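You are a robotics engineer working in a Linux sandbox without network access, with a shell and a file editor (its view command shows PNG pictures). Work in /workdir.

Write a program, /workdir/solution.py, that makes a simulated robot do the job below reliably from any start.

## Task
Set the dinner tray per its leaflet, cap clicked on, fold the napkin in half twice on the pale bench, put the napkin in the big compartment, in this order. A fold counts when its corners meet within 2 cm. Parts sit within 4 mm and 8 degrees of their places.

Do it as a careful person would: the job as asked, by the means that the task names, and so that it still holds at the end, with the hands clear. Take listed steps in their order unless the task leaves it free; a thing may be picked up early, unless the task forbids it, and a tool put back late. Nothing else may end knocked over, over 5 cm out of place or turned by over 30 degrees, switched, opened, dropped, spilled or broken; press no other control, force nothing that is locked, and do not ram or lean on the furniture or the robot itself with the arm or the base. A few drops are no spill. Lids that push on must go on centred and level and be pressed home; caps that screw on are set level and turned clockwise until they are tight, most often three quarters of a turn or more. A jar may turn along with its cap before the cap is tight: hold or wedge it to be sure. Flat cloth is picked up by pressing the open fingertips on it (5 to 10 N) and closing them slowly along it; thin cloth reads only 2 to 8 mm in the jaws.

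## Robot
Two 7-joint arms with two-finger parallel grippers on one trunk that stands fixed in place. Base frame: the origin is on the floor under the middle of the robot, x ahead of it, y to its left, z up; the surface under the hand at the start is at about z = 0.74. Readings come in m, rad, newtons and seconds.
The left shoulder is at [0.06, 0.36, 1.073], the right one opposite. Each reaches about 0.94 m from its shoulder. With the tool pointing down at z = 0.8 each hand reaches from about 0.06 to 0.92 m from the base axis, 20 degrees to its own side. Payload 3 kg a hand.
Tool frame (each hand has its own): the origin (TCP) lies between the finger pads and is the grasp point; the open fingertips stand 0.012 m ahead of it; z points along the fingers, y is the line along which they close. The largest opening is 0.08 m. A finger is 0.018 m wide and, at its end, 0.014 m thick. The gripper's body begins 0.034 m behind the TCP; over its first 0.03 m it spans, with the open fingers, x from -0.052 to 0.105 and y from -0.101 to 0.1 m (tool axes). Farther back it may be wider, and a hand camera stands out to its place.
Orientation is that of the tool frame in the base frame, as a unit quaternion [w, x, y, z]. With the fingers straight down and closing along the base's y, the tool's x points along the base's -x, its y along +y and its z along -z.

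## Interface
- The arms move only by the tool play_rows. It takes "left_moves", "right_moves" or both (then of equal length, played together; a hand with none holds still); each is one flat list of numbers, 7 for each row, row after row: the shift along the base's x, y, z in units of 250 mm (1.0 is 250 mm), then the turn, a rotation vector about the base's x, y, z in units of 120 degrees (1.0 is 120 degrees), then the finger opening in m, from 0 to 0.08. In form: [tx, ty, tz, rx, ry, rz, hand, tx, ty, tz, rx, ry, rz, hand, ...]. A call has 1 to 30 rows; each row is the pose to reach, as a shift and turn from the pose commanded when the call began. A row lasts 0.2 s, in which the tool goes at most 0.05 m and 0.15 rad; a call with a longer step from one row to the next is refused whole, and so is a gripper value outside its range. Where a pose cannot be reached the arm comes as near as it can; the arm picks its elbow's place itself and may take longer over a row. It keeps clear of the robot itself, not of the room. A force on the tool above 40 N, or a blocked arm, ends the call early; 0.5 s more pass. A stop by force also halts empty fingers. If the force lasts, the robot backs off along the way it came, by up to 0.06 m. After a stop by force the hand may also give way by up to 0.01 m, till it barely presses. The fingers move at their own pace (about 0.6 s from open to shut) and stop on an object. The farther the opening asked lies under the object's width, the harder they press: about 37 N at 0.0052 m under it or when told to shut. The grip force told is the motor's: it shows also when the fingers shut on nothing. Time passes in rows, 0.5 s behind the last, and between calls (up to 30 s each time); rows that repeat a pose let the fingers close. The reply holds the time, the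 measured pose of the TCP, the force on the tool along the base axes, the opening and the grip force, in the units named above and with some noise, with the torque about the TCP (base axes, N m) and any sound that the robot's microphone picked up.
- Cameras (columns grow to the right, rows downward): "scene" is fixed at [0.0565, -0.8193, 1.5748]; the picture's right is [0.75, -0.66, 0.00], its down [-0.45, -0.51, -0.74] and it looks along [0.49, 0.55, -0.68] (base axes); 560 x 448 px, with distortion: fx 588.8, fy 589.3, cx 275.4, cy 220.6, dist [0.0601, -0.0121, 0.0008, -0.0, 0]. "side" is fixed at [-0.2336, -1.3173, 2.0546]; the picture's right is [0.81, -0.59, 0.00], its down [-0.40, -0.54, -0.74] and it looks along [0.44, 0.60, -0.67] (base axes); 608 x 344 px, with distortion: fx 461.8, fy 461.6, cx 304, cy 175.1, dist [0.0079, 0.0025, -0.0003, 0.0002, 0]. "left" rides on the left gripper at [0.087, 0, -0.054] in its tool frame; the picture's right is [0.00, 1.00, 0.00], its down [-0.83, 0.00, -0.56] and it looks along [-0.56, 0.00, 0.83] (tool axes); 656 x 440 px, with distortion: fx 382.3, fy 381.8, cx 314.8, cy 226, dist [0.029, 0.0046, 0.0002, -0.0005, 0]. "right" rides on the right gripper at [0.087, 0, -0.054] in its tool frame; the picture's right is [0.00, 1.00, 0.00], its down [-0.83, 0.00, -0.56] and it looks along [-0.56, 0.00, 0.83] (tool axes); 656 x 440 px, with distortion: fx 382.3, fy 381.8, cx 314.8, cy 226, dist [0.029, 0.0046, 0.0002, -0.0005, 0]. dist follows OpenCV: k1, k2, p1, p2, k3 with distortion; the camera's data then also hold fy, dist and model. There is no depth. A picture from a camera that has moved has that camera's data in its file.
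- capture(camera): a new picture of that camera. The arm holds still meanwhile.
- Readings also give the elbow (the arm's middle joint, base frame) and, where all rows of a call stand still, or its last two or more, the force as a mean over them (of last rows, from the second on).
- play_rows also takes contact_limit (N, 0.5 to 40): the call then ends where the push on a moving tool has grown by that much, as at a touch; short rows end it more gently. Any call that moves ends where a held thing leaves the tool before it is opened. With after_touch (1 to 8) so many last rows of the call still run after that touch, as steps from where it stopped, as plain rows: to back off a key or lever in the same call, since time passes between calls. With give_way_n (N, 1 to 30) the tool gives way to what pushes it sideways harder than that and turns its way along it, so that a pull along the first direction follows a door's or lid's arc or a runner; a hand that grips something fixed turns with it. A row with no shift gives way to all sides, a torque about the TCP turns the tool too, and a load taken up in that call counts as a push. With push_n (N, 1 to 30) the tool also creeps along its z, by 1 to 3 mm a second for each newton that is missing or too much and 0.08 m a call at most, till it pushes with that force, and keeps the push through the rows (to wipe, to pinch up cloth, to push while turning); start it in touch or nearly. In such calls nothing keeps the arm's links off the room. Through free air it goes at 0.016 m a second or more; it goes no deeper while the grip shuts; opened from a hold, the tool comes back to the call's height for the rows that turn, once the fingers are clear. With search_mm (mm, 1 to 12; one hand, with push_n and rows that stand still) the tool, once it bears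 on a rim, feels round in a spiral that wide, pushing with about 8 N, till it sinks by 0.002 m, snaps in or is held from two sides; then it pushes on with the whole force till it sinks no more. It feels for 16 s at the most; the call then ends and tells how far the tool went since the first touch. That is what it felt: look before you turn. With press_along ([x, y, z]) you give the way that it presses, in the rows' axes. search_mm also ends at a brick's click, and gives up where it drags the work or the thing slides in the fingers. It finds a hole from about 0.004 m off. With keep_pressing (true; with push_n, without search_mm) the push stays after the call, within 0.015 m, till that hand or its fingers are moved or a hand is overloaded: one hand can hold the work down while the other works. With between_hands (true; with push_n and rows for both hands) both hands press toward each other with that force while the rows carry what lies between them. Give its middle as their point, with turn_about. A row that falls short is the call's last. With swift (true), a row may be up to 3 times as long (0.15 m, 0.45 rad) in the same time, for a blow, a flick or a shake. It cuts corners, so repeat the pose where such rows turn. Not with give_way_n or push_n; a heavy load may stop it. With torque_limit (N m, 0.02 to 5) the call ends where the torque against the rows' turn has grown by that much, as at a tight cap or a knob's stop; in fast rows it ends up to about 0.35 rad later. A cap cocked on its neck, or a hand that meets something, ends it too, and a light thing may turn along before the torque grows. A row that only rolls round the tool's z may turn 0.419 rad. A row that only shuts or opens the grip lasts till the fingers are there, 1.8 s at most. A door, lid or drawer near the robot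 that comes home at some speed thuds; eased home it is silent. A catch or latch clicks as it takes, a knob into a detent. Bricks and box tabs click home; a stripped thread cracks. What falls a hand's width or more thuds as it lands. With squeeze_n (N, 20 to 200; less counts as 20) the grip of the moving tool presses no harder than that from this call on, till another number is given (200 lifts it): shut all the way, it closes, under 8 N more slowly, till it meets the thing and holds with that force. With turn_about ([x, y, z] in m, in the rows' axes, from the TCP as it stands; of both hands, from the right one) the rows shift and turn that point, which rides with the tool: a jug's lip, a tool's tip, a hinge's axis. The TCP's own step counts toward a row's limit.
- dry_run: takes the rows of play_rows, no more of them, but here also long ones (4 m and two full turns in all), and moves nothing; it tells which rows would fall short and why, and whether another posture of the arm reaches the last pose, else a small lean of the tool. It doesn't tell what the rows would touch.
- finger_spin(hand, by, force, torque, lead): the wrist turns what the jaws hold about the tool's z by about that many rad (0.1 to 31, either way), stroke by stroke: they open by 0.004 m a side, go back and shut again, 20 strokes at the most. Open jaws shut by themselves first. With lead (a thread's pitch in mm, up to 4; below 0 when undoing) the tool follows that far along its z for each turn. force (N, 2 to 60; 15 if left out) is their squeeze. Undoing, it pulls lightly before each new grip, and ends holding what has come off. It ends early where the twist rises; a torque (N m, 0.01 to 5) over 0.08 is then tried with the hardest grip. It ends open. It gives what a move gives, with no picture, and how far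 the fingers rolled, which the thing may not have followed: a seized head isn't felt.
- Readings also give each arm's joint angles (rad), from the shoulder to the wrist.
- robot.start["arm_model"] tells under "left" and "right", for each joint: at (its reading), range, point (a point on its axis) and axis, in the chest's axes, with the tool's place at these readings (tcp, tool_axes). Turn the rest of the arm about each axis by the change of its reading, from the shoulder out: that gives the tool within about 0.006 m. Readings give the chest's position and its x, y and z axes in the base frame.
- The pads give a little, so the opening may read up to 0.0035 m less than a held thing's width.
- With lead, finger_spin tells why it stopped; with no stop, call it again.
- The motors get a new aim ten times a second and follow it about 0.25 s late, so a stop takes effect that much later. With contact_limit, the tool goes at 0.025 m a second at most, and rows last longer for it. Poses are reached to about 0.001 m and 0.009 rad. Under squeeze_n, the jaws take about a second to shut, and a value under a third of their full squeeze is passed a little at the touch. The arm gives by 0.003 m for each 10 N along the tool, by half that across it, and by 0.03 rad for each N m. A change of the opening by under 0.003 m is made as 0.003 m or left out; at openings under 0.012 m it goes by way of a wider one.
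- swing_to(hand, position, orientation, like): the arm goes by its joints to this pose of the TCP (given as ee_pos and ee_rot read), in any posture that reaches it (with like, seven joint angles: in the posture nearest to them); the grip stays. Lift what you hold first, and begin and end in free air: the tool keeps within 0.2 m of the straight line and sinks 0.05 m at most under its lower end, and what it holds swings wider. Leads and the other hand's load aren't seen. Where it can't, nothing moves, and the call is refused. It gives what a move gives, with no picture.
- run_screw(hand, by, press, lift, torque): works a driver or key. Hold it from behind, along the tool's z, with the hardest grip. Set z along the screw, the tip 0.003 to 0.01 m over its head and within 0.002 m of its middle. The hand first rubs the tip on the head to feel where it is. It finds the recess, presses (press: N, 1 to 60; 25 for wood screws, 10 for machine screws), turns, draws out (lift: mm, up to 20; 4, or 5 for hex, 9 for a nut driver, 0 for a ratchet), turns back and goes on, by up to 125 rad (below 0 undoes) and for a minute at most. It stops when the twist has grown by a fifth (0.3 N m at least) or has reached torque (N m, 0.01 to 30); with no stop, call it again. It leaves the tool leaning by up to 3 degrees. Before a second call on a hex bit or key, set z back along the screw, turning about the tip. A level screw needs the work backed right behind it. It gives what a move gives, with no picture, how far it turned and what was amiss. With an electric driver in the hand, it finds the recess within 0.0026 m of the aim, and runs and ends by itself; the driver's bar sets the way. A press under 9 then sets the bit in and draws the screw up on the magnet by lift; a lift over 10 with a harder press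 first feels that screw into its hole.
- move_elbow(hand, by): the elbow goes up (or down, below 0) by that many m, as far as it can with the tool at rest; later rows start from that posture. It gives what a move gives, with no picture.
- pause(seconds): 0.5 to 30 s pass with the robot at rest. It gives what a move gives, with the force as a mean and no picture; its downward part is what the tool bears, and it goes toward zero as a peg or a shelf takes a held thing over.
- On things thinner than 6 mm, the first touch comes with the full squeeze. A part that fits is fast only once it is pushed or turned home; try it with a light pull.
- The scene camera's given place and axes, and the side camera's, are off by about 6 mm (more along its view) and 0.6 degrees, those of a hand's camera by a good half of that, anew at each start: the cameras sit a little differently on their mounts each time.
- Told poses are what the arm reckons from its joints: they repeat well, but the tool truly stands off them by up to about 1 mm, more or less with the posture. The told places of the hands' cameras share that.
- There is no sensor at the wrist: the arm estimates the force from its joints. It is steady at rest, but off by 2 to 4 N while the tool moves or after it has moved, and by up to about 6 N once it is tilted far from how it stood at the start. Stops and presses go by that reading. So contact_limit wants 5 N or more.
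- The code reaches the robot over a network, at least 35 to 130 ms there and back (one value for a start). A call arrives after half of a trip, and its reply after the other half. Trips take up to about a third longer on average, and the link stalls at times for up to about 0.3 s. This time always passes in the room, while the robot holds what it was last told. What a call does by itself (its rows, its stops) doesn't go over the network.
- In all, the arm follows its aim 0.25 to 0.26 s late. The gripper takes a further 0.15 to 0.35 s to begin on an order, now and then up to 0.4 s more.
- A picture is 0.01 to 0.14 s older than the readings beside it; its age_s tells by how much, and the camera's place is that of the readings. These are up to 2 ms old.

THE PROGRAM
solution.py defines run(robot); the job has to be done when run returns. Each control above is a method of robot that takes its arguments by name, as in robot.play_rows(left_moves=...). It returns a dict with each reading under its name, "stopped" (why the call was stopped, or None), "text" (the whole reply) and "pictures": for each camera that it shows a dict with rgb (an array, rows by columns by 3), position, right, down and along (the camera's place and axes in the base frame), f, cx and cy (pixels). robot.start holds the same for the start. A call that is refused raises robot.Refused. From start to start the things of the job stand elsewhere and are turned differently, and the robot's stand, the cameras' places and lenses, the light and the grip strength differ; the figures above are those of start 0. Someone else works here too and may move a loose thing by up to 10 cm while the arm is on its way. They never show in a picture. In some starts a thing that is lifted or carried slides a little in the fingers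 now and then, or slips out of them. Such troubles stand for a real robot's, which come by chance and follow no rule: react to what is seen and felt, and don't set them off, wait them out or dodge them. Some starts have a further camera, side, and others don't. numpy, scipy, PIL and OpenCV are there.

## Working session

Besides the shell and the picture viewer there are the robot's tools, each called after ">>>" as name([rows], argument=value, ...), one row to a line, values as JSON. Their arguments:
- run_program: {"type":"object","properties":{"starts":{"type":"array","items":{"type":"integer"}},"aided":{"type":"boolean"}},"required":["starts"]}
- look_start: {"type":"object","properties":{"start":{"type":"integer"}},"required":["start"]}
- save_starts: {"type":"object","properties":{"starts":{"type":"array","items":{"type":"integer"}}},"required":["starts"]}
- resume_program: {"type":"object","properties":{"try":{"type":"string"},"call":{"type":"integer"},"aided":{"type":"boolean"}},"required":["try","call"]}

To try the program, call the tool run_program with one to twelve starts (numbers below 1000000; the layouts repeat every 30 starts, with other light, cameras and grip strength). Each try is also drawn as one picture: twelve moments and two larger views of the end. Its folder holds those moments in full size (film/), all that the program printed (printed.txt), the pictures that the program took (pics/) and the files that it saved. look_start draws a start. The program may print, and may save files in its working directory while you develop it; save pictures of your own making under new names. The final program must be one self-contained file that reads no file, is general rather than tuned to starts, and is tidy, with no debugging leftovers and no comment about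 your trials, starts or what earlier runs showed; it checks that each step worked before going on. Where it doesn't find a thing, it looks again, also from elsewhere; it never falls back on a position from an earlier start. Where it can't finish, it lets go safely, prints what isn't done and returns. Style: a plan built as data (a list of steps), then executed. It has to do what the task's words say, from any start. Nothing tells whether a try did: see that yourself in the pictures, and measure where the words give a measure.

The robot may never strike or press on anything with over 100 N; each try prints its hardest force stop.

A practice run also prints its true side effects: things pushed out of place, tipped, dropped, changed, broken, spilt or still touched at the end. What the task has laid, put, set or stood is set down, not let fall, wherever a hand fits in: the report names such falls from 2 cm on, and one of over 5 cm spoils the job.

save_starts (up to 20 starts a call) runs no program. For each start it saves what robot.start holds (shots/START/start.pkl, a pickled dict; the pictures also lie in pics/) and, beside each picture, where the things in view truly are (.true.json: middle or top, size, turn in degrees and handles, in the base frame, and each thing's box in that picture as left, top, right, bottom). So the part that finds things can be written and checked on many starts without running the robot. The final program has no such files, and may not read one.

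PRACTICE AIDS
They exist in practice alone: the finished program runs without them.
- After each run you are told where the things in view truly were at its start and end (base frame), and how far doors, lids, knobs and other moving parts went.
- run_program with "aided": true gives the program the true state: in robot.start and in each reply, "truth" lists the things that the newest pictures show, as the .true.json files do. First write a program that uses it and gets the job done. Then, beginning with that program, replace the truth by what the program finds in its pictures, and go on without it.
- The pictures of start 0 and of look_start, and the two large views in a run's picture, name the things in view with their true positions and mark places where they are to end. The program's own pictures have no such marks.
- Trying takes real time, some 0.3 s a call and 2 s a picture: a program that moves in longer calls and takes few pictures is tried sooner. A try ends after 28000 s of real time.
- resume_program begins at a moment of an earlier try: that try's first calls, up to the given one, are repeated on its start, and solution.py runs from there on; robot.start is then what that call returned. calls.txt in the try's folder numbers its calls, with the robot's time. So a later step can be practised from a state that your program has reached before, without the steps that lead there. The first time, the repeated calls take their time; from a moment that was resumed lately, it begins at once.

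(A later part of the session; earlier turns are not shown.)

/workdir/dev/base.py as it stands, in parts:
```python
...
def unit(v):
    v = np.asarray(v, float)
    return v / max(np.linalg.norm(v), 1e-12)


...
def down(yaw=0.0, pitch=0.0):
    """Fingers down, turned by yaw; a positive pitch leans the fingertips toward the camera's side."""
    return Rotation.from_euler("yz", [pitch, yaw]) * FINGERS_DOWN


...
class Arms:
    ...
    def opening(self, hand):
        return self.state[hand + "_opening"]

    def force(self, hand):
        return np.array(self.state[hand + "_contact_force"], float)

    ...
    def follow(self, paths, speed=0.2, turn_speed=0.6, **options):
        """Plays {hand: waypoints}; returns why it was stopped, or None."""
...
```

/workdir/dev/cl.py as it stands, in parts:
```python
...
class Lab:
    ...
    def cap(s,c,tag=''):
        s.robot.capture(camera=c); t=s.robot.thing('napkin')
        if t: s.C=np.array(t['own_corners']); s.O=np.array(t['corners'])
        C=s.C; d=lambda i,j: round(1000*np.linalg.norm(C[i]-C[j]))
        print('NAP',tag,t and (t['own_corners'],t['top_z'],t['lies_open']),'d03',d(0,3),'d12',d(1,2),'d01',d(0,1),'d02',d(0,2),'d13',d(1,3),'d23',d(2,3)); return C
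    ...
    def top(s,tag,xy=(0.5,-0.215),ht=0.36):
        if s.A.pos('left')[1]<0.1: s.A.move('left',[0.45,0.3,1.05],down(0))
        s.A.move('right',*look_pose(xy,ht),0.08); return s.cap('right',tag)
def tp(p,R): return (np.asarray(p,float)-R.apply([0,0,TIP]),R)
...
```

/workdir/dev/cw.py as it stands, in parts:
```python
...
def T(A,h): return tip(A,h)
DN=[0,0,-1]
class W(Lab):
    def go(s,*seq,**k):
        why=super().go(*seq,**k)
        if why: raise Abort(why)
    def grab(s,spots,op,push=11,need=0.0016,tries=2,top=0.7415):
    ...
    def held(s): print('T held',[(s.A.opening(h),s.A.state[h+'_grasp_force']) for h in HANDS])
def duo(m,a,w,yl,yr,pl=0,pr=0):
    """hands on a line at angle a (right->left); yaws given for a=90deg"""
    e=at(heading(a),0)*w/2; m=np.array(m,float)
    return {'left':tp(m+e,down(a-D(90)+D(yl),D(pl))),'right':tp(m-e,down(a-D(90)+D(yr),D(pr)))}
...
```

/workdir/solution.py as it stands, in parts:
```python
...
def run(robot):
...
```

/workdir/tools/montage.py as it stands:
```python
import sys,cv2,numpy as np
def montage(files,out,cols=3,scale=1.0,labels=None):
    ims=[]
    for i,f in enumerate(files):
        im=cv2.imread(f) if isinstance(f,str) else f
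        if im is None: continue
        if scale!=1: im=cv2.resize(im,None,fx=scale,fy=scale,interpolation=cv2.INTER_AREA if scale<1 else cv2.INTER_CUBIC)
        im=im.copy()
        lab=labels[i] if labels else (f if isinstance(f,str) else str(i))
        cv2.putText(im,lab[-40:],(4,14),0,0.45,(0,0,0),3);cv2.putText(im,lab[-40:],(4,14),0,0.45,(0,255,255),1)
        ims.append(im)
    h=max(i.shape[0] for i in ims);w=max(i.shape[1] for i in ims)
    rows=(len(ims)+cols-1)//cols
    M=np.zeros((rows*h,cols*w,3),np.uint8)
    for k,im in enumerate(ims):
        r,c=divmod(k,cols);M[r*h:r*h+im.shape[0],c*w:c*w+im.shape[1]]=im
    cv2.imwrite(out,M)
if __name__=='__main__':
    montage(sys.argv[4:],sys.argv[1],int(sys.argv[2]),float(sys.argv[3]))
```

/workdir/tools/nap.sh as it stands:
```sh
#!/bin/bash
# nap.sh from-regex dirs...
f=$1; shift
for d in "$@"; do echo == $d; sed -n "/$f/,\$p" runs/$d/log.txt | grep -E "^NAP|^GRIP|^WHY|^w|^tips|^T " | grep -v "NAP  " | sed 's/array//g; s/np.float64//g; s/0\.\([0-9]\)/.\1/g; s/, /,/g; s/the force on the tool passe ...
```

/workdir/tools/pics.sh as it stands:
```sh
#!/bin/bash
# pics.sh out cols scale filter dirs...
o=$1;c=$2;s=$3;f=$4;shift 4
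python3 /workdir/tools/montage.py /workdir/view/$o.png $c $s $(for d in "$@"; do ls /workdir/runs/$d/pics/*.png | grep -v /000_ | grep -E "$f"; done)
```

```bash
cd /workdir; tools/nap.sh "hangA" 023_start0 023_start1 023_start3 023_start4
```

```text
== 023_start0
NAP hangA [[.603,-.057,1.047],[.619,-.358,1.075],[.661,-.373,.807],[.661,-.063,.806]],1.076,.2 d03 248 d12 272 d01 303 d02 401 d13 401 d23 310
NAP laid [[.304,-.069,.741],[.34,-.379,.746],[.621,-.378,.741],[.614,-.058,.741]],.766,.92 d03 310 d12 281 d01 312 d02 443 d13 422 d23 320
T laid at call 59
GRIP None [11.3,1.8] [1.8,11.9] ['left',.0015,37.1,'right',.0015,36.9]
GRIP None [12.2,9.0] [12.7,9.5] ['left',.0021,37.2,'right',.0024,6.2]
w0 .29493314036803736
T held [.0018,36.8,.0024,6.2]
NAP hang1 [[.58,-.068,.781],[.561,-.383,.813],[.575,-.365,1.07],[.575,-.063,1.07]],1.088,.11 d03 289 d12 258 d01 317 d02 414 d13 411 d23 302
NAP before1 [[.574,-.066,.747],[.549,-.383,.741],[.486,-.366,.813],[.485,-.064,.815]],.831,.51 d03 112 d12 97 d01 318 d02 320 d13 334 d23 302
NAP down1 [[.578,-.066,.747],[.553,-.382,.741],[.548,-.374,.748],[.571,-.074,.75]],.768,.49 d03 11 d12 12 d01 317 d02 309 d13 309 d23 301
tips [ .5708 -.0774  .7503] [ .5481 -.3703  .7496]
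NAP fold1 [[.578,-.066,.743],[.555,-.382,.741],[.548,-.378,.742],[.586,-.075,.743]],.766,.53 d03 12 d12 8 d01 317 d02 313 d13 309 d23 305
T fold1 at call 82
w2 .1201466267381931 [ .438 -.064] [ .582  -.0705]
GRIP None [11.9,1.4] [1.8,8.7] ['left',.0093,3.7,'right',.0108,36.1]
NAP pinched2 [[.572,-.045,.741],[.544,-.366,.741],[.567,-.365,.741],[.583,-.084,.758]],.764,.52 d03 44 d12 23 d01 322 d02 320 d13 285 d23 282
NAP lifted2 [[.543,-.043,.741],[.546,-.362,.741],[.57,-.361,.741],[.583,-.085,.813]],.818,.52 d03 92 d12 24 d01 319 d02 319 d13 289 d23 286
T held [.0093,3.4,.0108,37.0]
T held [.0096,3.8,.0036,9.4]
NAP hang2 [[.329,-.244,.976],[.405,-.28,.745],[.38,-.142,.767],[.406,-.118,1.071]],1.077,.14 d03 176 d12 142 d01 246 d02 238 d13 364 d23 306
NAP before2 [[.506,-.221,.757],[.397,-.291,.741],[.4,-.143,.741],[.496,-.118,.826]],.832,.32 d03 124 d12 148 d01 131 d02 133 d13 217 d23 131
WHY stopped in row 10 right hand: 40N
WHY abort stopped in row 10 right hand: 40N
== 023_start1
NAP hangA [[.602,-.065,1.049],[.616,-.361,1.07],[.659,-.376,.809],[.612,-.075,.805]],1.078,.16 d03 244 d12 265 d01 297 d02 397 d13 390 d23 305
NAP laid [[.338,-.073,.741],[.315,-.37,.744],[.613,-.377,.741],[.606,-.058,.741]],.763,.91 d03 268 d12 298 d01 298 d02 410 d13 427 d23 319
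T laid at call 59
GRIP None [1.4,1.8] [11.4,11.0] ['left',.0018,38.4,'right',.0014,38.8]
GRIP None [9.1] [1.1] ['right',.0018,38.8]
w0 .2953979877390325
T held [.0018,39.2,.0018,38.6]
NAP hang1 [[.546,-.07,.782],[.558,-.377,.806],[.582,-.365,1.057],[.574,-.06,1.067]],1.083,.14 d03 287 d12 252 d01 308 d02 405 d13 411 d23 305
NAP before1 [[.566,-.067,.746],[.553,-.376,.741],[.492,-.365,.802],[.485,-.06,.813]],.828,.47 d03 105 d12 87 d01 309 d02 312 d13 331 d23 305
NAP down1 [[.567,-.067,.744],[.561,-.374,.741],[.561,-.371,.742],[.563,-.066,.749]],.763,.52 d03 6 d12 3 d01 307 d02 304 d13 308 d23 305
tips [ .5629 -.0746  .7505] [ .5511 -.3679  .7498]
NAP fold1 [[.567,-.067,.744],[.56,-.374,.741],[.585,-.367,.741],[.576,-.064,.741]],.757,.53 d03 10 d12 26 d01 307 d02 301 d13 310 d23 303
T fold1 at call 82
w2 .11954267658086905 [ .428 -.062] [ .5715 -.0655]
GRIP None [1.5,9.2] [11.1,12.0] ['left',.0022,39.3,'right',.0036,13.2]
WHY abort pinch
== 023_start3
NAP hangA [[.604,-.061,1.047],[.617,-.36,1.075],[.644,-.401,.828],[.638,-.093,.785]],1.086,.16 d03 266 d12 252 d01 301 d02 406 d13 395 d23 311
NAP laid [[.306,-.069,.743],[.333,-.378,.745],[.597,-.396,.741],[.614,-.078,.741]],.767,.92 d03 308 d12 265 d01 310 d02 438 d13 411 d23 318
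T laid at call 59
GRIP None [1.2,1.4] [1.8,11.8] ['left',.0,31.3,'right',.0016,41.2]
GRIP None [11.8] [1.2] ['left',.0,32.2]
WHY abort pinch
== 023_start4
NAP hangA [[.607,-.057,1.045],[.618,-.359,1.072],[.651,-.366,.802],[.648,-.07,.814]],1.073,.18 d03 235 d12 272 d01 303 d02 396 d13 389 d23 296
NAP laid [[.296,-.076,.74],[.337,-.382,.744],[.622,-.376,.741],[.613,-.057,.741]],.766,.95 d03 318 d12 285 d01 309 d02 443 d13 426 d23 319
T laid at call 59
GRIP None [12.0,9.9] [12.2,9.4] ['left',.0018,43.2,'right',.0018,43.1]
w0 .295408019970137
T held [.0018,43.2,.0018,42.9]
NAP hang1 [[.622,-.054,.785],[.603,-.368,.788],[.575,-.372,1.069],[.576,-.058,1.068]],1.084,.17 d03 287 d12 282 d01 315 d02 429 d13 419 d23 314
NAP before1 [[.592,-.057,.75],[.581,-.369,.741],[.485,-.372,.814],[.485,-.058,.814]],.829,.51 d03 125 d12 121 d01 312 d02 339 d13 334 d23 314
NAP down1 [[.603,-.053,.748],[.591,-.367,.741],[.579,-.369,.749],[.59,-.055,.749]],.764,.5 d03 13 d12 15 d01 314 d02 317 d13 312 d23 314
tips [ .5898 -.0656  .7497] [ .5784 -.3591  .7501]
NAP fold1 [[.604,-.053,.741],[.59,-.368,.741],[.595,-.371,.741],[.601,-.056,.743]],.758,.54 d03 5 d12 6 d01 315 d02 318 d13 312 d23 315
T fold1 at call 77
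w2 .11950087107749557 [ .459 -.054] [ .6025 -.0545]
GRIP None [12.1,9.8] [11.0,1.5] ['left',.0021,43.3,'right',.0023,42.6]
WHY abort pinch
```

```bash
cd /workdir; for s in 0 1 4; do ls runs/023_start$s/pics/*.png | sed 's/.*\///' | tr '\n' ' '; echo; done; python3 - <<'E'
import glob,subprocess
fs=[]
for s in (0,1,4):
    p=sorted(glob.glob(f'runs/023_start{s}/pics/*.png'))
    i=[k for k,f in enumerate(p) if f.endswith('scene.png') and '000_' not in f]
    fs+=[p[i[0]+1],p[i[1]+2],p[i[1]+4],p[min(i[1]+5,len(p)-1)]]
subprocess.run(['python3','tools/montage.py','view/a.png','4','0.7']+fs)
E
```

```text
000_left.png 000_right.png 000_scene.png 000_side.png 003_right.png 014_right.png 025_right.png 035_right.png 046_left.png 060_left.png 071_scene.png 077_right.png 093_scene.png 096_left.png 097_right.png 100_right.png 105_right.png 113_left.png 115_left.png 116_right.png 119_scene.png 122_left.png 123_right.png 
000_left.png 000_right.png 000_scene.png 000_side.png 003_right.png 014_right.png 025_right.png 035_right.png 046_left.png 059_left.png 070_scene.png 076_right.png 092_scene.png 095_left.png 096_right.png 099_right.png 104_right.png 
000_left.png 000_right.png 000_scene.png 000_side.png 003_right.png 014_right.png 025_right.png 035_right.png 046_left.png 060_left.png 070_scene.png 076_right.png 086_scene.png 089_left.png 090_right.png 093_right.png 098_right.png 
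```

View /workdir/view/a.png

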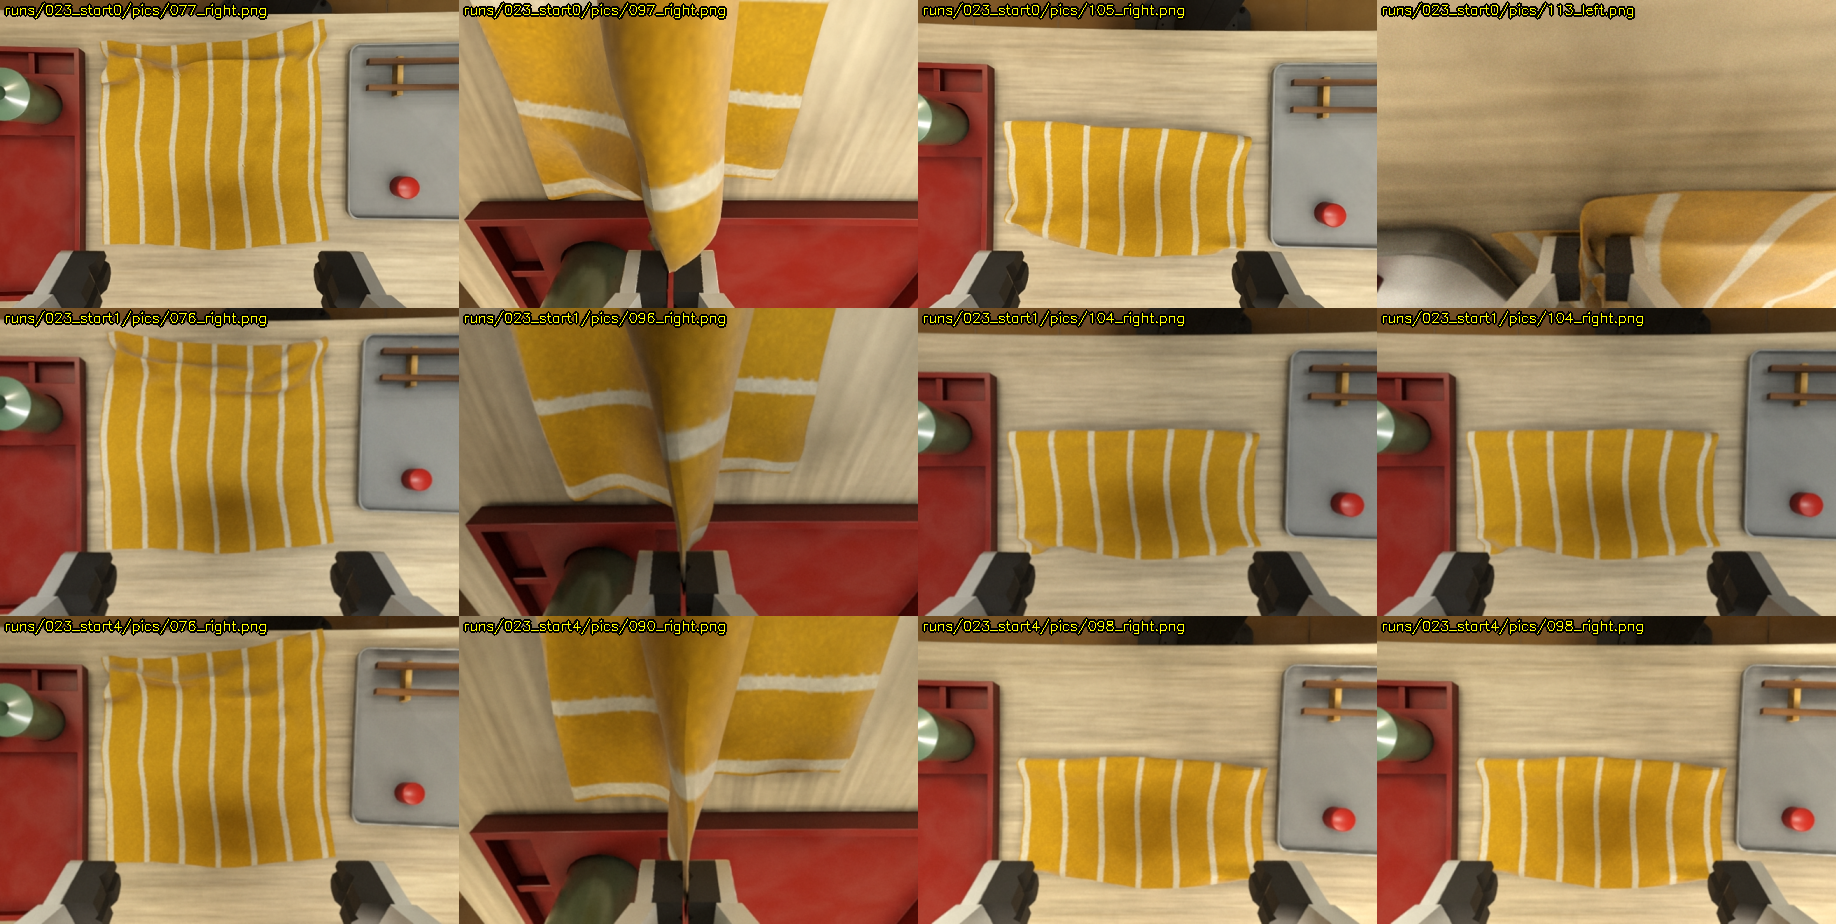

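```bash
cd /workdir
cat >> dev/cw.py <<'E'
def variant():
    try: v=int(open('/workdir/variant').read())
    except Exception: v=0
    open('/workdir/variant','w').write(str(v+1)); return v
def mid2(L,C,op=0.07,side=0.012,push=12,x0=0.40,y=-0.2,stagger=False):
    A=L.A; O=L.O
    l=np.argsort(-C[:,1])[:2]; free=[i for i in range(4) if i not in l]
    far=C[:,:2].mean(0); u=unit(C[l,:2].mean(0)-C[free,:2].mean(0)); e=np.array([u[1],-u[0]]); a=math.atan2(e[1],e[0])
    nearO=O[np.argsort(O[:,0])[:2],:2].mean(0); width=(far-nearO)@e
    pf=far-side*e; pn=far-(width-side)*e; w=np.linalg.norm(pf-pn); m=(pn+pf)/2; print('w2',w,pn,pf)
    Q=lambda x,y,z,a=D(90),w=w,p=-15: duo([x,y,z],a,w,-90,90,p,p)
    L.go(Q(0.52,-0.12,0.95,D(90),0.4),Q(0.53,m[1]+0.03,0.88,(a+D(90))/2,0.24),Q(m[0],m[1],0.82,a,0.15))
    sp={'left':(pf,down(a-D(180),D(-15))),'right':(pn,down(a,D(-15)))}
    L.grab(sp,op,push=push,need=0.002,top=0.744,tries=1)
    L.cap('left','pinched2'); L.cap('right')
    L.go(Q(*m,0.80,a),speed=0.08); L.cap('left','lifted2'); L.cap('right'); L.held()
    L.go(Q(*m,0.89,a,p=-18),speed=0.08)
    L.go(Q(m[0],m[1]+0.02,0.90,D(60),p=-18),Q(x0,y,0.89),speed=0.1)
    L.held(); L.cap('scene','hang2')
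    L.go(Q(x0+0.01,y,0.865),Q(x0+0.14,y,0.765),Q(x0+0.16,y,0.75),speed=0.08)
    L.cap('right','down2'); print('tips',T(A,'left'),T(A,'right'))
    L.go({h:(None,None,0.025) for h in HANDS},Q(x0+0.20,y,0.755),Q(x0+0.20,y,0.85),speed=0.08)
    L.go(Q(0.5,-0.1,1.0,D(90),0.5))
    return L.top('fold2',(0.48,-0.22),0.3)
E
cat > solution.py <<'E'
import sys; sys.path.insert(0,'/workdir/dev')
from cw import *
def run(robot):
    L=W(robot)
    try:
        C=L.cap('right','s')
        C=mid2(L,C)
        print('T fold2 at call',L.robot.n)
    except Abort as e: print('WHY abort',e)
E
```

```text
(no output)
```

>>> resume_program(try="023_start4", call=77, aided=true)

```text
start 4: the program ran to its end; ended at 165 s after 2 calls; force stops 0; side effects: none; picture: runs/024_start4/film.png
truly, at the start (base frame, m): tea cup middle [0.45, 0.169, 0.78], turned -92.0 degrees; dipping dish middle [0.447, 0.087, 0.757], turned -92.0 degrees; vinegar flask middle [0.444, 0.012, 0.779], turned -92.0 degrees; tea cup lid middle [0.526, 0.127, 0.758], turned -92.0 degrees; walnut chopstick middle [0.358, 0.093, 0.759], turned -92.0 degrees; walnut chopstick middle [0.392, 0.091, 0.759], turned -92.0 degrees; flask cap middle [0.523, 0.037, 0.754], turned -92.0 degrees; napkin middle [0.672, 0.264, 0.757], its own corners [[0.613, 0.327, 0.741], [0.594, 0.187, 0.741], [0.751, 0.198, 0.741], [0.734, 0.344, 0.741]], 25% lying open; pale bench top [0.696, -0.25, 0.74], turned -90.0 degrees; big compartment top [0.576, -0.525, 0.745], turned -90.0 degrees; grey prep tray middle [0.45, 0.089, 0.748], turned -92.0 degrees; dinner tray leaflet middle [0.847, -0.306, 0.873], turned -97.0 degrees; dinner tray middle [0.521, -0.525, 0.748], turned -90.0 degrees; bamboo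 peg middle [0.509, 0.525, 0.791], turned -90.0 degrees; bamboo peg middle [0.465, 0.525, 0.791], turned -90.0 degrees; bamboo peg middle [0.553, 0.525, 0.791], turned -90.0 degrees
truly, at the end (base frame, m): tea cup middle [0.428, -0.45, 0.781], turned -92.0 degrees; dipping dish middle [0.428, -0.525, 0.758], turned -52.0 degrees; vinegar flask middle [0.429, -0.6, 0.78], turned -47.0 degrees; tea cup lid middle [0.428, -0.45, 0.825], turned -122.0 degrees; walnut chopstick middle [0.358, 0.093, 0.759], turned -92.0 degrees; walnut chopstick middle [0.392, 0.091, 0.759], turned -92.0 degrees; flask cap middle [0.523, 0.037, 0.754], turned -92.0 degrees; napkin middle [0.528, -0.212, 0.743], its own corners [[0.604, -0.053, 0.741], [0.59, -0.368, 0.741], [0.595, -0.371, 0.741], [0.601, -0.056, 0.743]], 54% lying open; pale bench top [0.696, -0.25, 0.74], turned -90.0 degrees; big compartment top [0.576, -0.525, 0.745], turned -90.0 degrees; dinner tray leaflet middle [0.847, -0.306, 0.873], turned -97.0 degrees; grey prep tray middle [0.45, 0.089, 0.748], turned -92.0 degrees; dinner tray middle [0.521, -0.525, 0.748], turned -90.0 degrees
```

```bash
cd /workdir; tools/nap.sh "NAP" 024_start4; tools/pics.sh a 4 0.6 . 024_start4
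```

```text
== 024_start4
NAP s [[.604,-.053,.741],[.59,-.368,.741],[.595,-.371,.741],[.601,-.056,.743]],.758,.54 d03 5 d12 6 d01 315 d02 318 d13 312 d23 315
w2 .1204272406801805 [ .4651 -.2078] [ .5855 -.2116]
WHY fell short
WHY abort fell short
```

View /workdir/view/a.png

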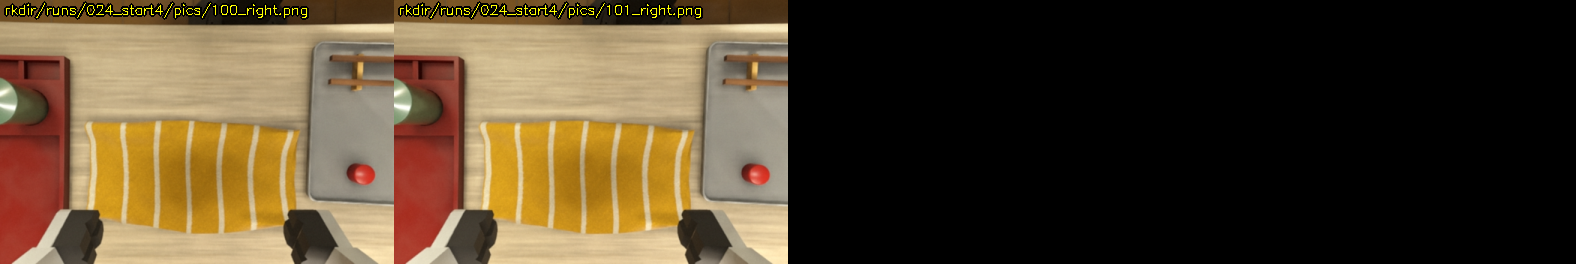

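```bash
cd /workdir; cat runs/024_start4/log.txt | cut -c1-400; grep -B3 -A3 "w2" runs/023_start4/log.txt | cut -c1-300
```

```text
  #1 capture {'camera': 'right'} rt=1.0
NAP s ([[0.604, -0.053, 0.741], [0.59, -0.368, 0.741], [0.595, -0.371, 0.741], [0.601, -0.056, 0.743]], 0.758, 0.54) d03 5 d12 6 d01 315 d02 318 d13 312 d23 315
w2 0.1204272406801805 [ 0.4651 -0.2078] [ 0.5855 -0.2116]
  #2 play_rows {} rt=5.8 t=165.3 | l[29] [0.6061, -0.1866, 0.8443] F[0.3, -0.4, 0.2] o=0.0398 g=0.1 | r[29] [0.4459, -0.2157, 0.8393] F[-1.5, -1.7, 0.0] o=0.0798 g=0.1 || left hand SHORT: row 28 (row 28: the arm is stretched; short by 0.01 m and 0.052 rad)
WHY fell short
WHY abort fell short
  #77 capture {'camera': 'right'} rt=1.5
NAP fold1 ([[0.604, -0.053, 0.741], [0.59, -0.368, 0.741], [0.595, -0.371, 0.741], [0.601, -0.056, 0.743]], 0.758, 0.54) d03 5 d12 6 d01 315 d02 318 d13 312 d23 315
T fold1 at call 77
w2 0.11950087107749557 [ 0.459 -0.054] [ 0.6025 -0.0545]
  #78 play_rows {} rt=5.7 t=165.0 | l[29] [0.6142, -0.0801, 0.8323] F[-0.3, 0.1, 0.1] o=0.0398 g=0.0 | r[29] [0.4472, -0.0796, 0.8316] F[-1.0, 0.4, -1.4] o=0.0798 g=0.1
  #79 play_rows {} rt=2.4 t=166.6 | l[2] [0.5931, -0.0796, 0.7761] F[1.8, -1.0, -0.7] o=0.0449 g=0.0 | r[2] [0.4681, -0.0798, 0.7761] F[-0.7, 0.0, -0.1] o=0.0449 g=0.1
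  #80 play_rows {} rt=3.4 t=167.8 | l[2] [0.594, -0.0804, 0.7598] F[0.6, -0.6, -0.8] o=0.0449 g=0.1 | r[2] [0.4676, -0.0788, 0.7599] F[-0.4, -0.5, 1.9] o=0.0449 g=0.0
```

```bash
cd /workdir; cat >> dev/cw.py <<'E'
def lay(L,Q,p0,d,half,op,tag,drag=0.03):
    """Q(x,y,z) -> poses; lay along d from p0"""
    A=L.A; h=half-op/2; S=lambda t,z: Q(*(np.array(p0)+t*np.array(d)),z)
    L.go(S(0,0.74+h+0.03),speed=0.1); L.held(); L.cap('scene','hang'+tag)
    L.go(S(0.005,0.74+h+0.005),S(h+drag-0.015,0.765),S(h+drag,0.75),speed=0.08)
    L.cap('right','down'+tag)
    L.go({h:(None,None,0.025) for h in HANDS},S(h+drag+op/2,0.755),S(h+drag+op/2,0.85),speed=0.08)
def foldY(L,C,op=0.05,side=0.014,push=12):
    A=L.A
    far=np.argsort(-C[:,0])[:2]; near=[3-i for i in far]
    pf=C[far,:2].mean(0); pn=C[near,:2].mean(0); e=unit(pf-pn); a=math.atan2(-e[1],-e[0])%(2*math.pi)
    pf=pf-side*e; pn=pn+(side+0.004)*e; m=(pf+pn)/2; w=np.linalg.norm(pf-pn); print('w1',w,pn,pf)
    Q=lambda x,y,z,a=D(180),w=w: duo([x,y,z],a,w,-90,-90)
    L.go({'left':tp([0.42,0.05,0.92],down(0))+(op,),'right':tp([0.58,-0.3,0.92],down(0))+(op,)},Q(*m,0.82,a))
    L.grab({'left':(pn,down(a-D(180))),'right':(pf,down(a-D(180)))},op,push=push)
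    L.go(Q(*m,0.80,a),Q(m[0],m[1]+0.05,0.905,a),speed=0.1)
    lay(L,lambda x,y,z:Q(x,y,z,w=min(w+0.006,0.292)),(0.475,-0.09),(0,-1),0.16,op,'1')
    return L.top('fold1',(0.48,-0.2),0.36)
def foldS(L,C,op=0.07,side=0.013,push=12):
    A=L.A; O=L.O
    far=np.argsort(-C[:,0])[:2]; near=[i for i in range(4) if i not in far]
    pl=C[:,:2].mean(0); e=unit(C[far,:2].mean(0)-C[near,:2].mean(0)); u=np.array([-e[1],e[0]]); a=math.atan2(u[1],u[0])
    width=(pl-O[np.argsort(O[:,1])[:2],:2].mean(0))@u
    pr=pl-(width-side)*u; pl=pl-(side+0.003)*u; m=(pl+pr)/2; w=np.linalg.norm(pl-pr); print('w2',w,pl,pr)
    Q=lambda x,y,z,a=D(90),w=w: duo([x,y,z],a,w,-90,90,-5,-5)
    L.go(tuple(v+(op,) for v in Q(*m,0.9,a,0.3).values()) and {h:v+(op,) for h,v in Q(*m,0.9,a,0.3).items()},Q(*m,0.82,a))
    L.grab({'left':(pl,down(a-D(180),D(-5))),'right':(pr,down(a,D(-5)))},op,push=push,need=0.002,top=0.744,tries=1)
    L.cap('left','pinched2'); L.cap('right')
    L.go(Q(*m,0.80,a),Q(m[0]-0.03,m[1],0.895,a),speed=0.1)
    lay(L,Q,(0.40,-0.2),(1,0),0.16,op,'2')
    L.go(Q(0.5,-0.1,1.0,D(90),0.5))
    return L.top('fold2',(0.48,-0.22),0.3)
E
cat > solution.py <<'E'
import sys; sys.path.insert(0,'/workdir/dev')
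from cw import *
def run(robot):
    L=W(robot)
    try:
        C=L.cap('right','s')
        C=foldY(L,C)
        print('T fold1 at call',L.robot.n)
        C=foldS(L,C)
        print('T fold2 at call',L.robot.n)
    except Abort as e: print('WHY abort',e)
E
```

```text
(no output)
```

>>> resume_program(try="023_start4", call=59, aided=true)

```text
start 4: the program ran to its end; ended at 175 s after 26 calls; force stops 0; side effects: dn napkin is still touched; picture: runs/025_start4/film.png
truly, at the start (base frame, m): tea cup middle [0.45, 0.169, 0.78], turned -92.0 degrees; dipping dish middle [0.447, 0.087, 0.757], turned -92.0 degrees; vinegar flask middle [0.444, 0.012, 0.779], turned -92.0 degrees; tea cup lid middle [0.526, 0.127, 0.758], turned -92.0 degrees; walnut chopstick middle [0.358, 0.093, 0.759], turned -92.0 degrees; walnut chopstick middle [0.392, 0.091, 0.759], turned -92.0 degrees; flask cap middle [0.523, 0.037, 0.754], turned -92.0 degrees; napkin middle [0.672, 0.264, 0.757], its own corners [[0.613, 0.327, 0.741], [0.594, 0.187, 0.741], [0.751, 0.198, 0.741], [0.734, 0.344, 0.741]], 25% lying open; pale bench top [0.696, -0.25, 0.74], turned -90.0 degrees; big compartment top [0.576, -0.525, 0.745], turned -90.0 degrees; grey prep tray middle [0.45, 0.089, 0.748], turned -92.0 degrees; dinner tray leaflet middle [0.847, -0.306, 0.873], turned -97.0 degrees; dinner tray middle [0.521, -0.525, 0.748], turned -90.0 degrees; bamboo peg middle [0.509, 0.525, 0.791], turned -90.0 degrees; bamboo peg middle [0.465, 0.525, 0.791], turned -90.0 degrees; bamboo peg middle [0.553, 0.525, 0.791], turned -90.0 degrees
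truly, at the end (base frame, m): tea cup middle [0.428, -0.45, 0.781], turned -92.0 degrees; dipping dish middle [0.428, -0.525, 0.758], turned -52.0 degrees; vinegar flask middle [0.429, -0.6, 0.78], turned -47.0 degrees; tea cup lid middle [0.428, -0.45, 0.825], turned -122.0 degrees; walnut chopstick middle [0.358, 0.093, 0.759], turned -92.0 degrees; walnut chopstick middle [0.392, 0.091, 0.759], turned -92.0 degrees; flask cap middle [0.523, 0.037, 0.754], turned -92.0 degrees; napkin middle [0.423, -0.186, 0.836], its own corners [[0.423, -0.088, 0.778], [0.42, -0.125, 0.749], [0.43, -0.123, 0.749], [0.434, -0.118, 0.773]], 10% lying open; pale bench top [0.696, -0.25, 0.74], turned -90.0 degrees; big compartment top [0.576, -0.525, 0.745], turned -90.0 degrees; grey prep tray middle [0.45, 0.089, 0.748], turned -92.0 degrees; dinner tray middle [0.521, -0.525, 0.748], turned -90.0 degrees; dinner tray leaflet middle [0.847, -0.306, 0.873], turned -97.0 degrees
```

```bash
cd /workdir; tools/nap.sh "NAP" 025_start4; grep -o "SHORT.*" runs/025_start4/log.txt; tools/pics.sh a 4 0.6 . 025_start4
```

```text
== 025_start4
NAP s [[.296,-.076,.74],[.337,-.382,.744],[.622,-.376,.741],[.613,-.057,.741]],.766,.95 d03 318 d12 285 d01 309 d02 443 d13 426 d23 319
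w1 .26925943968612825 [ .3345 -.2283] [ .6035 -.2171]
GRIP None [12.5,11.4] [11.3,11.0] ['left',.0021,43.3,'right',.0018,43.3]
T held [.0021,43.1,.0018,43.0]
NAP hang1 [[.314,-.102,.761],[.328,-.102,.764],[.631,-.099,.762],[.631,-.086,.761]],.92,.12 d03 317 d12 303 d01 14 d02 317 d13 303 d23 13
NAP down1 [[.314,-.112,.741],[.321,-.12,.741],[.638,-.118,.741],[.633,-.112,.742]],.765,.5 d03 319 d12 317 d01 11 d02 324 d13 312 d23 8
NAP fold1 [[.314,-.112,.741],[.321,-.12,.741],[.638,-.118,.741],[.633,-.112,.742]],.756,.51 d03 319 d12 317 d01 11 d02 324 d13 312 d23 8
T fold1 at call 16
w2 .1235228307698781 [ .4766 -.1315] [ .4769 -.255 ]
GRIP None [12.8,4.2] [1.8,2.4] ['left',.003,43.5,'right',.0032,6.9]
NAP pinched2 [[.364,-.083,.741],[.344,-.112,.741],[.616,-.122,.741],[.601,-.11,.742]],.766,.43 d03 239 d12 272 d01 35 d02 255 d13 257 d23 19
WHY fell short
WHY abort fell short
SHORT: row 2 (row 2: the arm would meet the other arm; short by 0.009 m and 0.0 rad)
```

View /workdir/view/a.png

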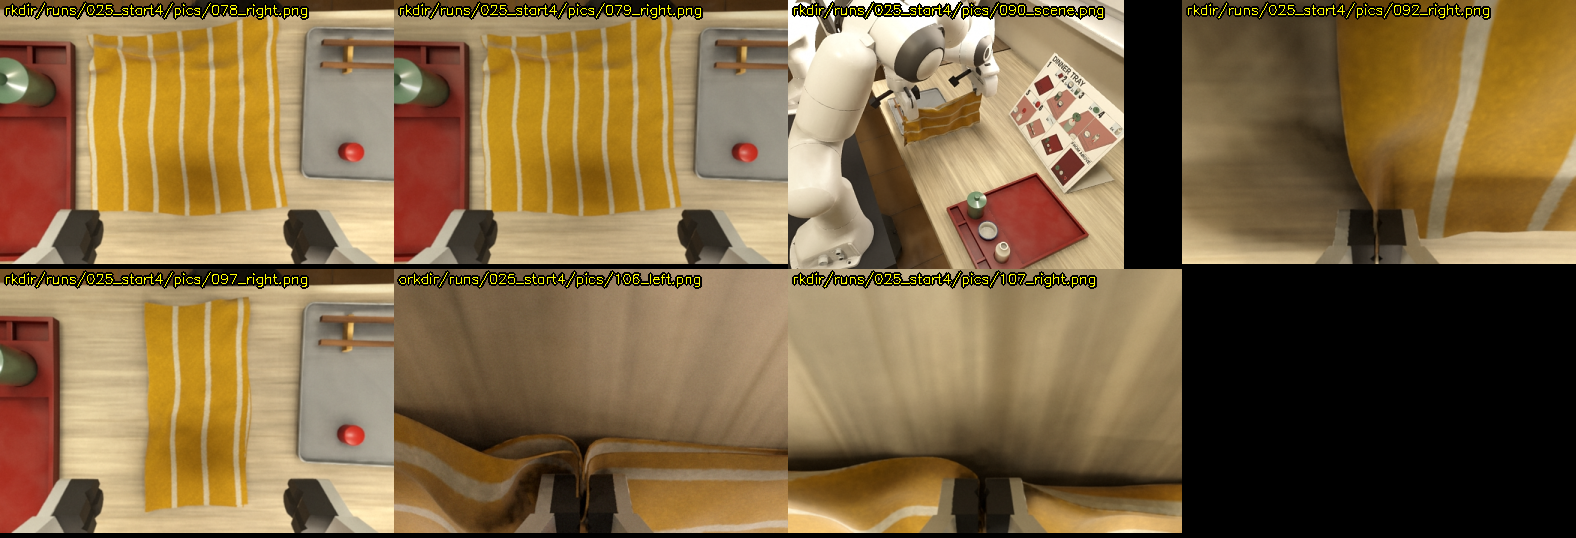

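```bash
cd /workdir
tail -12 runs/025_start4/calls.txt | tr '\n' ';'; cat >> dev/cw.py <<'E'
def shut(L,hands,op,push,step=0.004):
    A=L.A
    A.follow({h:[(None,None,op)]*5 for h in hands},push_n=push,press_along=DN)
    f0=[A.force(h)[2] for h in hands]
    why=A.follow({h:[(None,None,g) for g in np.r_[np.arange(op-step,0.0119,-step),0,0]] for h in hands},push_n=push,press_along=DN)
    print('GRIP',why,f0,[A.force(h)[2] for h in hands],[(h,A.opening(h),A.state[h+'_grasp_force']) for h in hands])
def foldS2(L,C,op=0.07,side=0.013,push=12,stagger=None,step=0.004,lean=-12):
    A=L.A; O=L.O
    far=np.argsort(-C[:,0])[:2]; near=[i for i in range(4) if i not in far]
    pl=C[:,:2].mean(0); e=unit(C[far,:2].mean(0)-C[near,:2].mean(0)); u=np.array([-e[1],e[0]]); a=math.atan2(u[1],u[0])
    width=(pl-O[np.argsort(O[:,1])[:2],:2].mean(0))@u
    pr=pl-(width-side)*u; pl=pl-(side+0.003)*u; m=(pl+pr)/2; w=np.linalg.norm(pl-pr); print('w2',w,pl,pr)
    Q=lambda x,y,z,a=D(90),w=w: duo([x,y,z],a,w,-90,90,lean,lean)
    L.go({h:v+(op,) for h,v in Q(*m,0.9,a,0.3).items()},Q(*m,0.82,a),Q(*m,0.765,a))
    if stagger:
        L.go({'right':Q(*m,0.748,a)['right']},speed=0.06); shut(L,['right'],op,push,step)
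        L.go({'right':(A.pos('right')+[0,0,stagger[0]],)},speed=0.06); L.cap('left','half')
        L.go({'left':Q(*m,0.748,a)['left']},speed=0.06); shut(L,['left'],op,stagger[1],step)
    else:
        L.go(Q(*m,0.748,a),speed=0.06); shut(L,HANDS,op,push,step)
    L.cap('left','pinched2')
    L.go(Q(*m,0.80,a),Q(m[0]-0.03,m[1],0.895,a),speed=0.1)
    lay(L,Q,(0.41,-0.2),(1,0),0.16,op,'2')
    L.go(Q(0.5,-0.1,1.0,D(90),0.5))
    return L.top('fold2',(0.48,-0.22),0.3)
E
echo 0 > variant; cat > solution.py <<'E'
import sys; sys.path.insert(0,'/workdir/dev')
from cw import *
def run(robot):
    L=W(robot); v=variant()
    try:
        C=L.cap('right','s')
        C=foldS2(L,C,**[dict(),dict(stagger=(0.02,6)),dict(op=0.05,push=18),dict(op=0.05,stagger=(0.035,8))][v])
        print('T fold2 at call',L.robot.n)
    except Abort as e: print('WHY abort',e)
E
```

```text
74 154.5 s play_rows;75 154.6 s capture;76 159.4 s play_rows;77 160.6 s play_rows;78 161.6 s play_rows;79 163.3 s play_rows;80 169.1 s play_rows;81 170.6 s play_rows;82 170.7 s capture;83 170.8 s capture;84 173.6 s play_rows;85 175.1 s play_rows;
```

>>> resume_program(try="025_start4", call=75, aided=true)

```text
start 4: the program ran to its end; ended at 182 s after 15 calls; force stops 1, the hardest at 40 N; side effects: none; picture: runs/026_start4/film.png
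truly, at the start (base frame, m): tea cup middle [0.45, 0.169, 0.78], turned -92.0 degrees; dipping dish middle [0.447, 0.087, 0.757], turned -92.0 degrees; vinegar flask middle [0.444, 0.012, 0.779], turned -92.0 degrees; tea cup lid middle [0.526, 0.127, 0.758], turned -92.0 degrees; walnut chopstick middle [0.358, 0.093, 0.759], turned -92.0 degrees; walnut chopstick middle [0.392, 0.091, 0.759], turned -92.0 degrees; flask cap middle [0.523, 0.037, 0.754], turned -92.0 degrees; napkin middle [0.672, 0.264, 0.757], its own corners [[0.613, 0.327, 0.741], [0.594, 0.187, 0.741], [0.751, 0.198, 0.741], [0.734, 0.344, 0.741]], 25% lying open; pale bench top [0.696, -0.25, 0.74], turned -90.0 degrees; big compartment top [0.576, -0.525, 0.745], turned -90.0 degrees; grey prep tray middle [0.45, 0.089, 0.748], turned -92.0 degrees; dinner tray leaflet middle [0.847, -0.306, 0.873], turned -97.0 degrees; dinner tray middle [0.521, -0.525, 0.748], turned -90.0 degrees; bamboo peg middle [0.509, 0.525, 0.791], turned -90.0 degrees; bamboo peg middle [0.465, 0.525, 0.791], turned -90.0 degrees; bamboo peg middle [0.553, 0.525, 0.791], turned -90.0 degrees
truly, at the end (base frame, m): tea cup middle [0.428, -0.45, 0.781], turned -92.0 degrees; dipping dish middle [0.428, -0.525, 0.758], turned -52.0 degrees; vinegar flask middle [0.429, -0.6, 0.78], turned -47.0 degrees; tea cup lid middle [0.428, -0.45, 0.825], turned -122.0 degrees; walnut chopstick middle [0.358, 0.093, 0.759], turned -92.0 degrees; walnut chopstick middle [0.392, 0.091, 0.759], turned -92.0 degrees; flask cap middle [0.523, 0.037, 0.754], turned -92.0 degrees; napkin middle [0.481, -0.188, 0.743], its own corners [[0.321, -0.11, 0.741], [0.327, -0.117, 0.741], [0.632, -0.114, 0.741], [0.626, -0.108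, 0.742]], 50% lying open; pale bench top [0.696, -0.25, 0.74], turned -90.0 degrees; big compartment top [0.576, -0.525, 0.745], turned -90.0 degrees; grey prep tray middle [0.45, 0.089, 0.748], turned -92.0 degrees; dinner tray leaflet middle [0.847, -0.306, 0.873], turned -97.0 degrees; dinner tray middle [0.521, -0.525, 0.748], turned -90.0 degrees
```

>>> resume_program(try="025_start4", call=75, aided=true)

```text
start 4: the program ran to its end; ended at 196 s after 20 calls; force stops 1, the hardest at 40 N; side effects: none; picture: runs/027_start4/film.png
truly, at the start (base frame, m): tea cup middle [0.45, 0.169, 0.78], turned -92.0 degrees; dipping dish middle [0.447, 0.087, 0.757], turned -92.0 degrees; vinegar flask middle [0.444, 0.012, 0.779], turned -92.0 degrees; tea cup lid middle [0.526, 0.127, 0.758], turned -92.0 degrees; walnut chopstick middle [0.358, 0.093, 0.759], turned -92.0 degrees; walnut chopstick middle [0.392, 0.091, 0.759], turned -92.0 degrees; flask cap middle [0.523, 0.037, 0.754], turned -92.0 degrees; napkin middle [0.672, 0.264, 0.757], its own corners [[0.613, 0.327, 0.741], [0.594, 0.187, 0.741], [0.751, 0.198, 0.741], [0.734, 0.344, 0.741]], 25% lying open; pale bench top [0.696, -0.25, 0.74], turned -90.0 degrees; big compartment top [0.576, -0.525, 0.745], turned -90.0 degrees; grey prep tray middle [0.45, 0.089, 0.748], turned -92.0 degrees; dinner tray leaflet middle [0.847, -0.306, 0.873], turned -97.0 degrees; dinner tray middle [0.521, -0.525, 0.748], turned -90.0 degrees; bamboo peg middle [0.509, 0.525, 0.791], turned -90.0 degrees; bamboo peg middle [0.465, 0.525, 0.791], turned -90.0 degrees; bamboo peg middle [0.553, 0.525, 0.791], turned -90.0 degrees
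truly, at the end (base frame, m): tea cup middle [0.428, -0.45, 0.781], turned -92.0 degrees; dipping dish middle [0.428, -0.525, 0.758], turned -52.0 degrees; vinegar flask middle [0.429, -0.6, 0.78], turned -47.0 degrees; tea cup lid middle [0.428, -0.45, 0.825], turned -122.0 degrees; walnut chopstick middle [0.358, 0.093, 0.759], turned -92.0 degrees; walnut chopstick middle [0.392, 0.091, 0.759], turned -92.0 degrees; flask cap middle [0.523, 0.037, 0.754], turned -92.0 degrees; napkin middle [0.503, -0.169, 0.751], its own corners [[0.459, -0.053, 0.741], [0.433, -0.092, 0.741], [0.442, -0.084, 0.741], [0.487, -0.141, 0.741]], 26% lying open; pale bench top [0.696, -0.25, 0.74], turned -90.0 degrees; big compartment top [0.576, -0.525, 0.745], turned -90.0 degrees; grey prep tray middle [0.45, 0.089, 0.748], turned -92.0 degrees; dinner tray leaflet middle [0.847, -0.306, 0.873], turned -97.0 degrees; dinner tray middle [0.521, -0.525, 0.748], turned -90.0 degrees
```

>>> resume_program(try="025_start4", call=75, aided=true)

```text
start 4: the program ran to its end; ended at 183 s after 15 calls; force stops 1, the hardest at 40 N; side effects: none; picture: runs/028_start4/film.png
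truly, at the start (base frame, m): tea cup middle [0.45, 0.169, 0.78], turned -92.0 degrees; dipping dish middle [0.447, 0.087, 0.757], turned -92.0 degrees; vinegar flask middle [0.444, 0.012, 0.779], turned -92.0 degrees; tea cup lid middle [0.526, 0.127, 0.758], turned -92.0 degrees; walnut chopstick middle [0.358, 0.093, 0.759], turned -92.0 degrees; walnut chopstick middle [0.392, 0.091, 0.759], turned -92.0 degrees; flask cap middle [0.523, 0.037, 0.754], turned -92.0 degrees; napkin middle [0.672, 0.264, 0.757], its own corners [[0.613, 0.327, 0.741], [0.594, 0.187, 0.741], [0.751, 0.198, 0.741], [0.734, 0.344, 0.741]], 25% lying open; pale bench top [0.696, -0.25, 0.74], turned -90.0 degrees; big compartment top [0.576, -0.525, 0.745], turned -90.0 degrees; grey prep tray middle [0.45, 0.089, 0.748], turned -92.0 degrees; dinner tray leaflet middle [0.847, -0.306, 0.873], turned -97.0 degrees; dinner tray middle [0.521, -0.525, 0.748], turned -90.0 degrees; bamboo peg middle [0.509, 0.525, 0.791], turned -90.0 degrees; bamboo peg middle [0.465, 0.525, 0.791], turned -90.0 degrees; bamboo peg middle [0.553, 0.525, 0.791], turned -90.0 degrees
truly, at the end (base frame, m): tea cup middle [0.428, -0.45, 0.781], turned -92.0 degrees; dipping dish middle [0.428, -0.525, 0.758], turned -52.0 degrees; vinegar flask middle [0.429, -0.6, 0.78], turned -47.0 degrees; tea cup lid middle [0.428, -0.45, 0.825], turned -122.0 degrees; walnut chopstick middle [0.358, 0.093, 0.759], turned -92.0 degrees; walnut chopstick middle [0.392, 0.091, 0.759], turned -92.0 degrees; flask cap middle [0.523, 0.037, 0.754], turned -92.0 degrees; napkin middle [0.483, -0.189, 0.742], its own corners [[0.321, -0.112, 0.741], [0.327, -0.119, 0.741], [0.638, -0.118, 0.741], [0.632, -0.112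, 0.742]], 51% lying open; pale bench top [0.696, -0.25, 0.74], turned -90.0 degrees; big compartment top [0.576, -0.525, 0.745], turned -90.0 degrees; grey prep tray middle [0.45, 0.089, 0.748], turned -92.0 degrees; dinner tray leaflet middle [0.847, -0.306, 0.873], turned -97.0 degrees; dinner tray middle [0.521, -0.525, 0.748], turned -90.0 degrees
```

```bash
cd /workdir; tools/nap.sh "w2" 026_start4 027_start4 028_start4; grep -o "SHORT.*" runs/02[678]_start4/log.txt; python3 tools/montage.py view/a.png 3 0.7 $(for r in 026 027 028; do ls runs/${r}_start4/pics/*left.png | tail -1; done) $(for r in 026 027 028; do ls runs/${r}_start4/pics/*right.png | tail -1; done)
```

```text
== 026_start4
w2 .1235228307698781 [ .4766 -.1315] [ .4769 -.255 ]
GRIP stopped in row 3 right hand: 40N [12.2,4.0] [1.3,.1] ['left',.0564,.0,'right',.0554,.4]
NAP pinched2 [[.321,-.11,.741],[.327,-.117,.741],[.632,-.115,.741],[.626,-.109,.742]],.756,.5 d03 305 d12 305 d01 9 d02 311 d13 299 d23 9
T held [.0,33.6,.0,3.4]
NAP hang2 [[.321,-.11,.741],[.327,-.117,.741],[.632,-.115,.741],[.626,-.109,.742]],.756,.5 d03 305 d12 305 d01 9 d02 311 d13 299 d23 9
NAP down2 [[.321,-.11,.741],[.327,-.117,.741],[.632,-.115,.741],[.626,-.109,.742]],.756,.5 d03 305 d12 305 d01 9 d02 311 d13 299 d23 9
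NAP fold2 [[.321,-.11,.741],[.327,-.117,.741],[.632,-.114,.741],[.626,-.108,.742]],.755,.5 d03 305 d12 305 d01 9 d02 311 d13 299 d23 9
T fold2 at call 15
== 027_start4
w2 .1235228307698781 [ .4766 -.1315] [ .4769 -.255 ]
GRIP stopped in row 1 right hand: 40N [4.6] [6.5] ['right',.0655,.1]
NAP half [[.314,-.112,.741],[.321,-.119,.741],[.638,-.118,.741],[.632,-.112,.742]],.755,.51 d03 318 d12 317 d01 10 d02 324 d13 311 d23 9
GRIP None [5.8] [6.3] ['left',.0076,21.9]
NAP pinched2 [[.343,-.093,.741],[.344,-.103,.741],[.615,-.101,.741],[.589,-.09,.742]],.77,.45 d03 246 d12 271 d01 10 d02 272 d13 245 d23 28
T held [.0028,43.4,.0,34.0]
NAP hang2 [[.401,-.063,.779],[.408,-.094,.754],[.427,-.087,.754],[.418,-.12,.77]],.913,.15 d03 60 d12 20 d01 40 d02 43 d13 32 d23 38
NAP down2 [[.453,-.056,.741],[.433,-.094,.741],[.442,-.085,.741],[.487,-.141,.741]],.774,.24 d03 92 d12 13 d01 43 d02 31 d13 72 d23 72
NAP fold2 [[.459,-.053,.741],[.433,-.092,.741],[.442,-.084,.741],[.487,-.141,.741]],.772,.26 d03 92 d12 12 d01 47 d02 35 d13 73 d23 73
T fold2 at call 20
== 028_start4
w2 .1235228307698781 [ .4766 -.1315] [ .4769 -.255 ]
GRIP stopped in row 2 right hand: 40N [18.5,14.6] [1.8,-.1] ['left',.0403,.1,'right',.0324,.1]
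NAP pinched2 [[.321,-.112,.741],[.327,-.119,.741],[.637,-.119,.741],[.631,-.113,.742]],.755,.51 d03 310 d12 310 d01 9 d02 316 d13 304 d23 9
T held [.0,3.8,.0,33.2]
NAP hang2 [[.321,-.112,.741],[.327,-.119,.741],[.637,-.119,.741],[.632,-.113,.742]],.755,.51 d03 311 d12 310 d01 9 d02 316 d13 305 d23 8
NAP down2 [[.321,-.112,.741],[.327,-.119,.741],[.637,-.119,.741],[.632,-.113,.742]],.755,.51 d03 311 d12 310 d01 9 d02 316 d13 305 d23 8
NAP fold2 [[.321,-.112,.741],[.327,-.119,.741],[.638,-.118,.741],[.632,-.112,.742]],.755,.51 d03 311 d12 311 d01 9 d02 317 d13 305 d23 9
T fold2 at call 15
```

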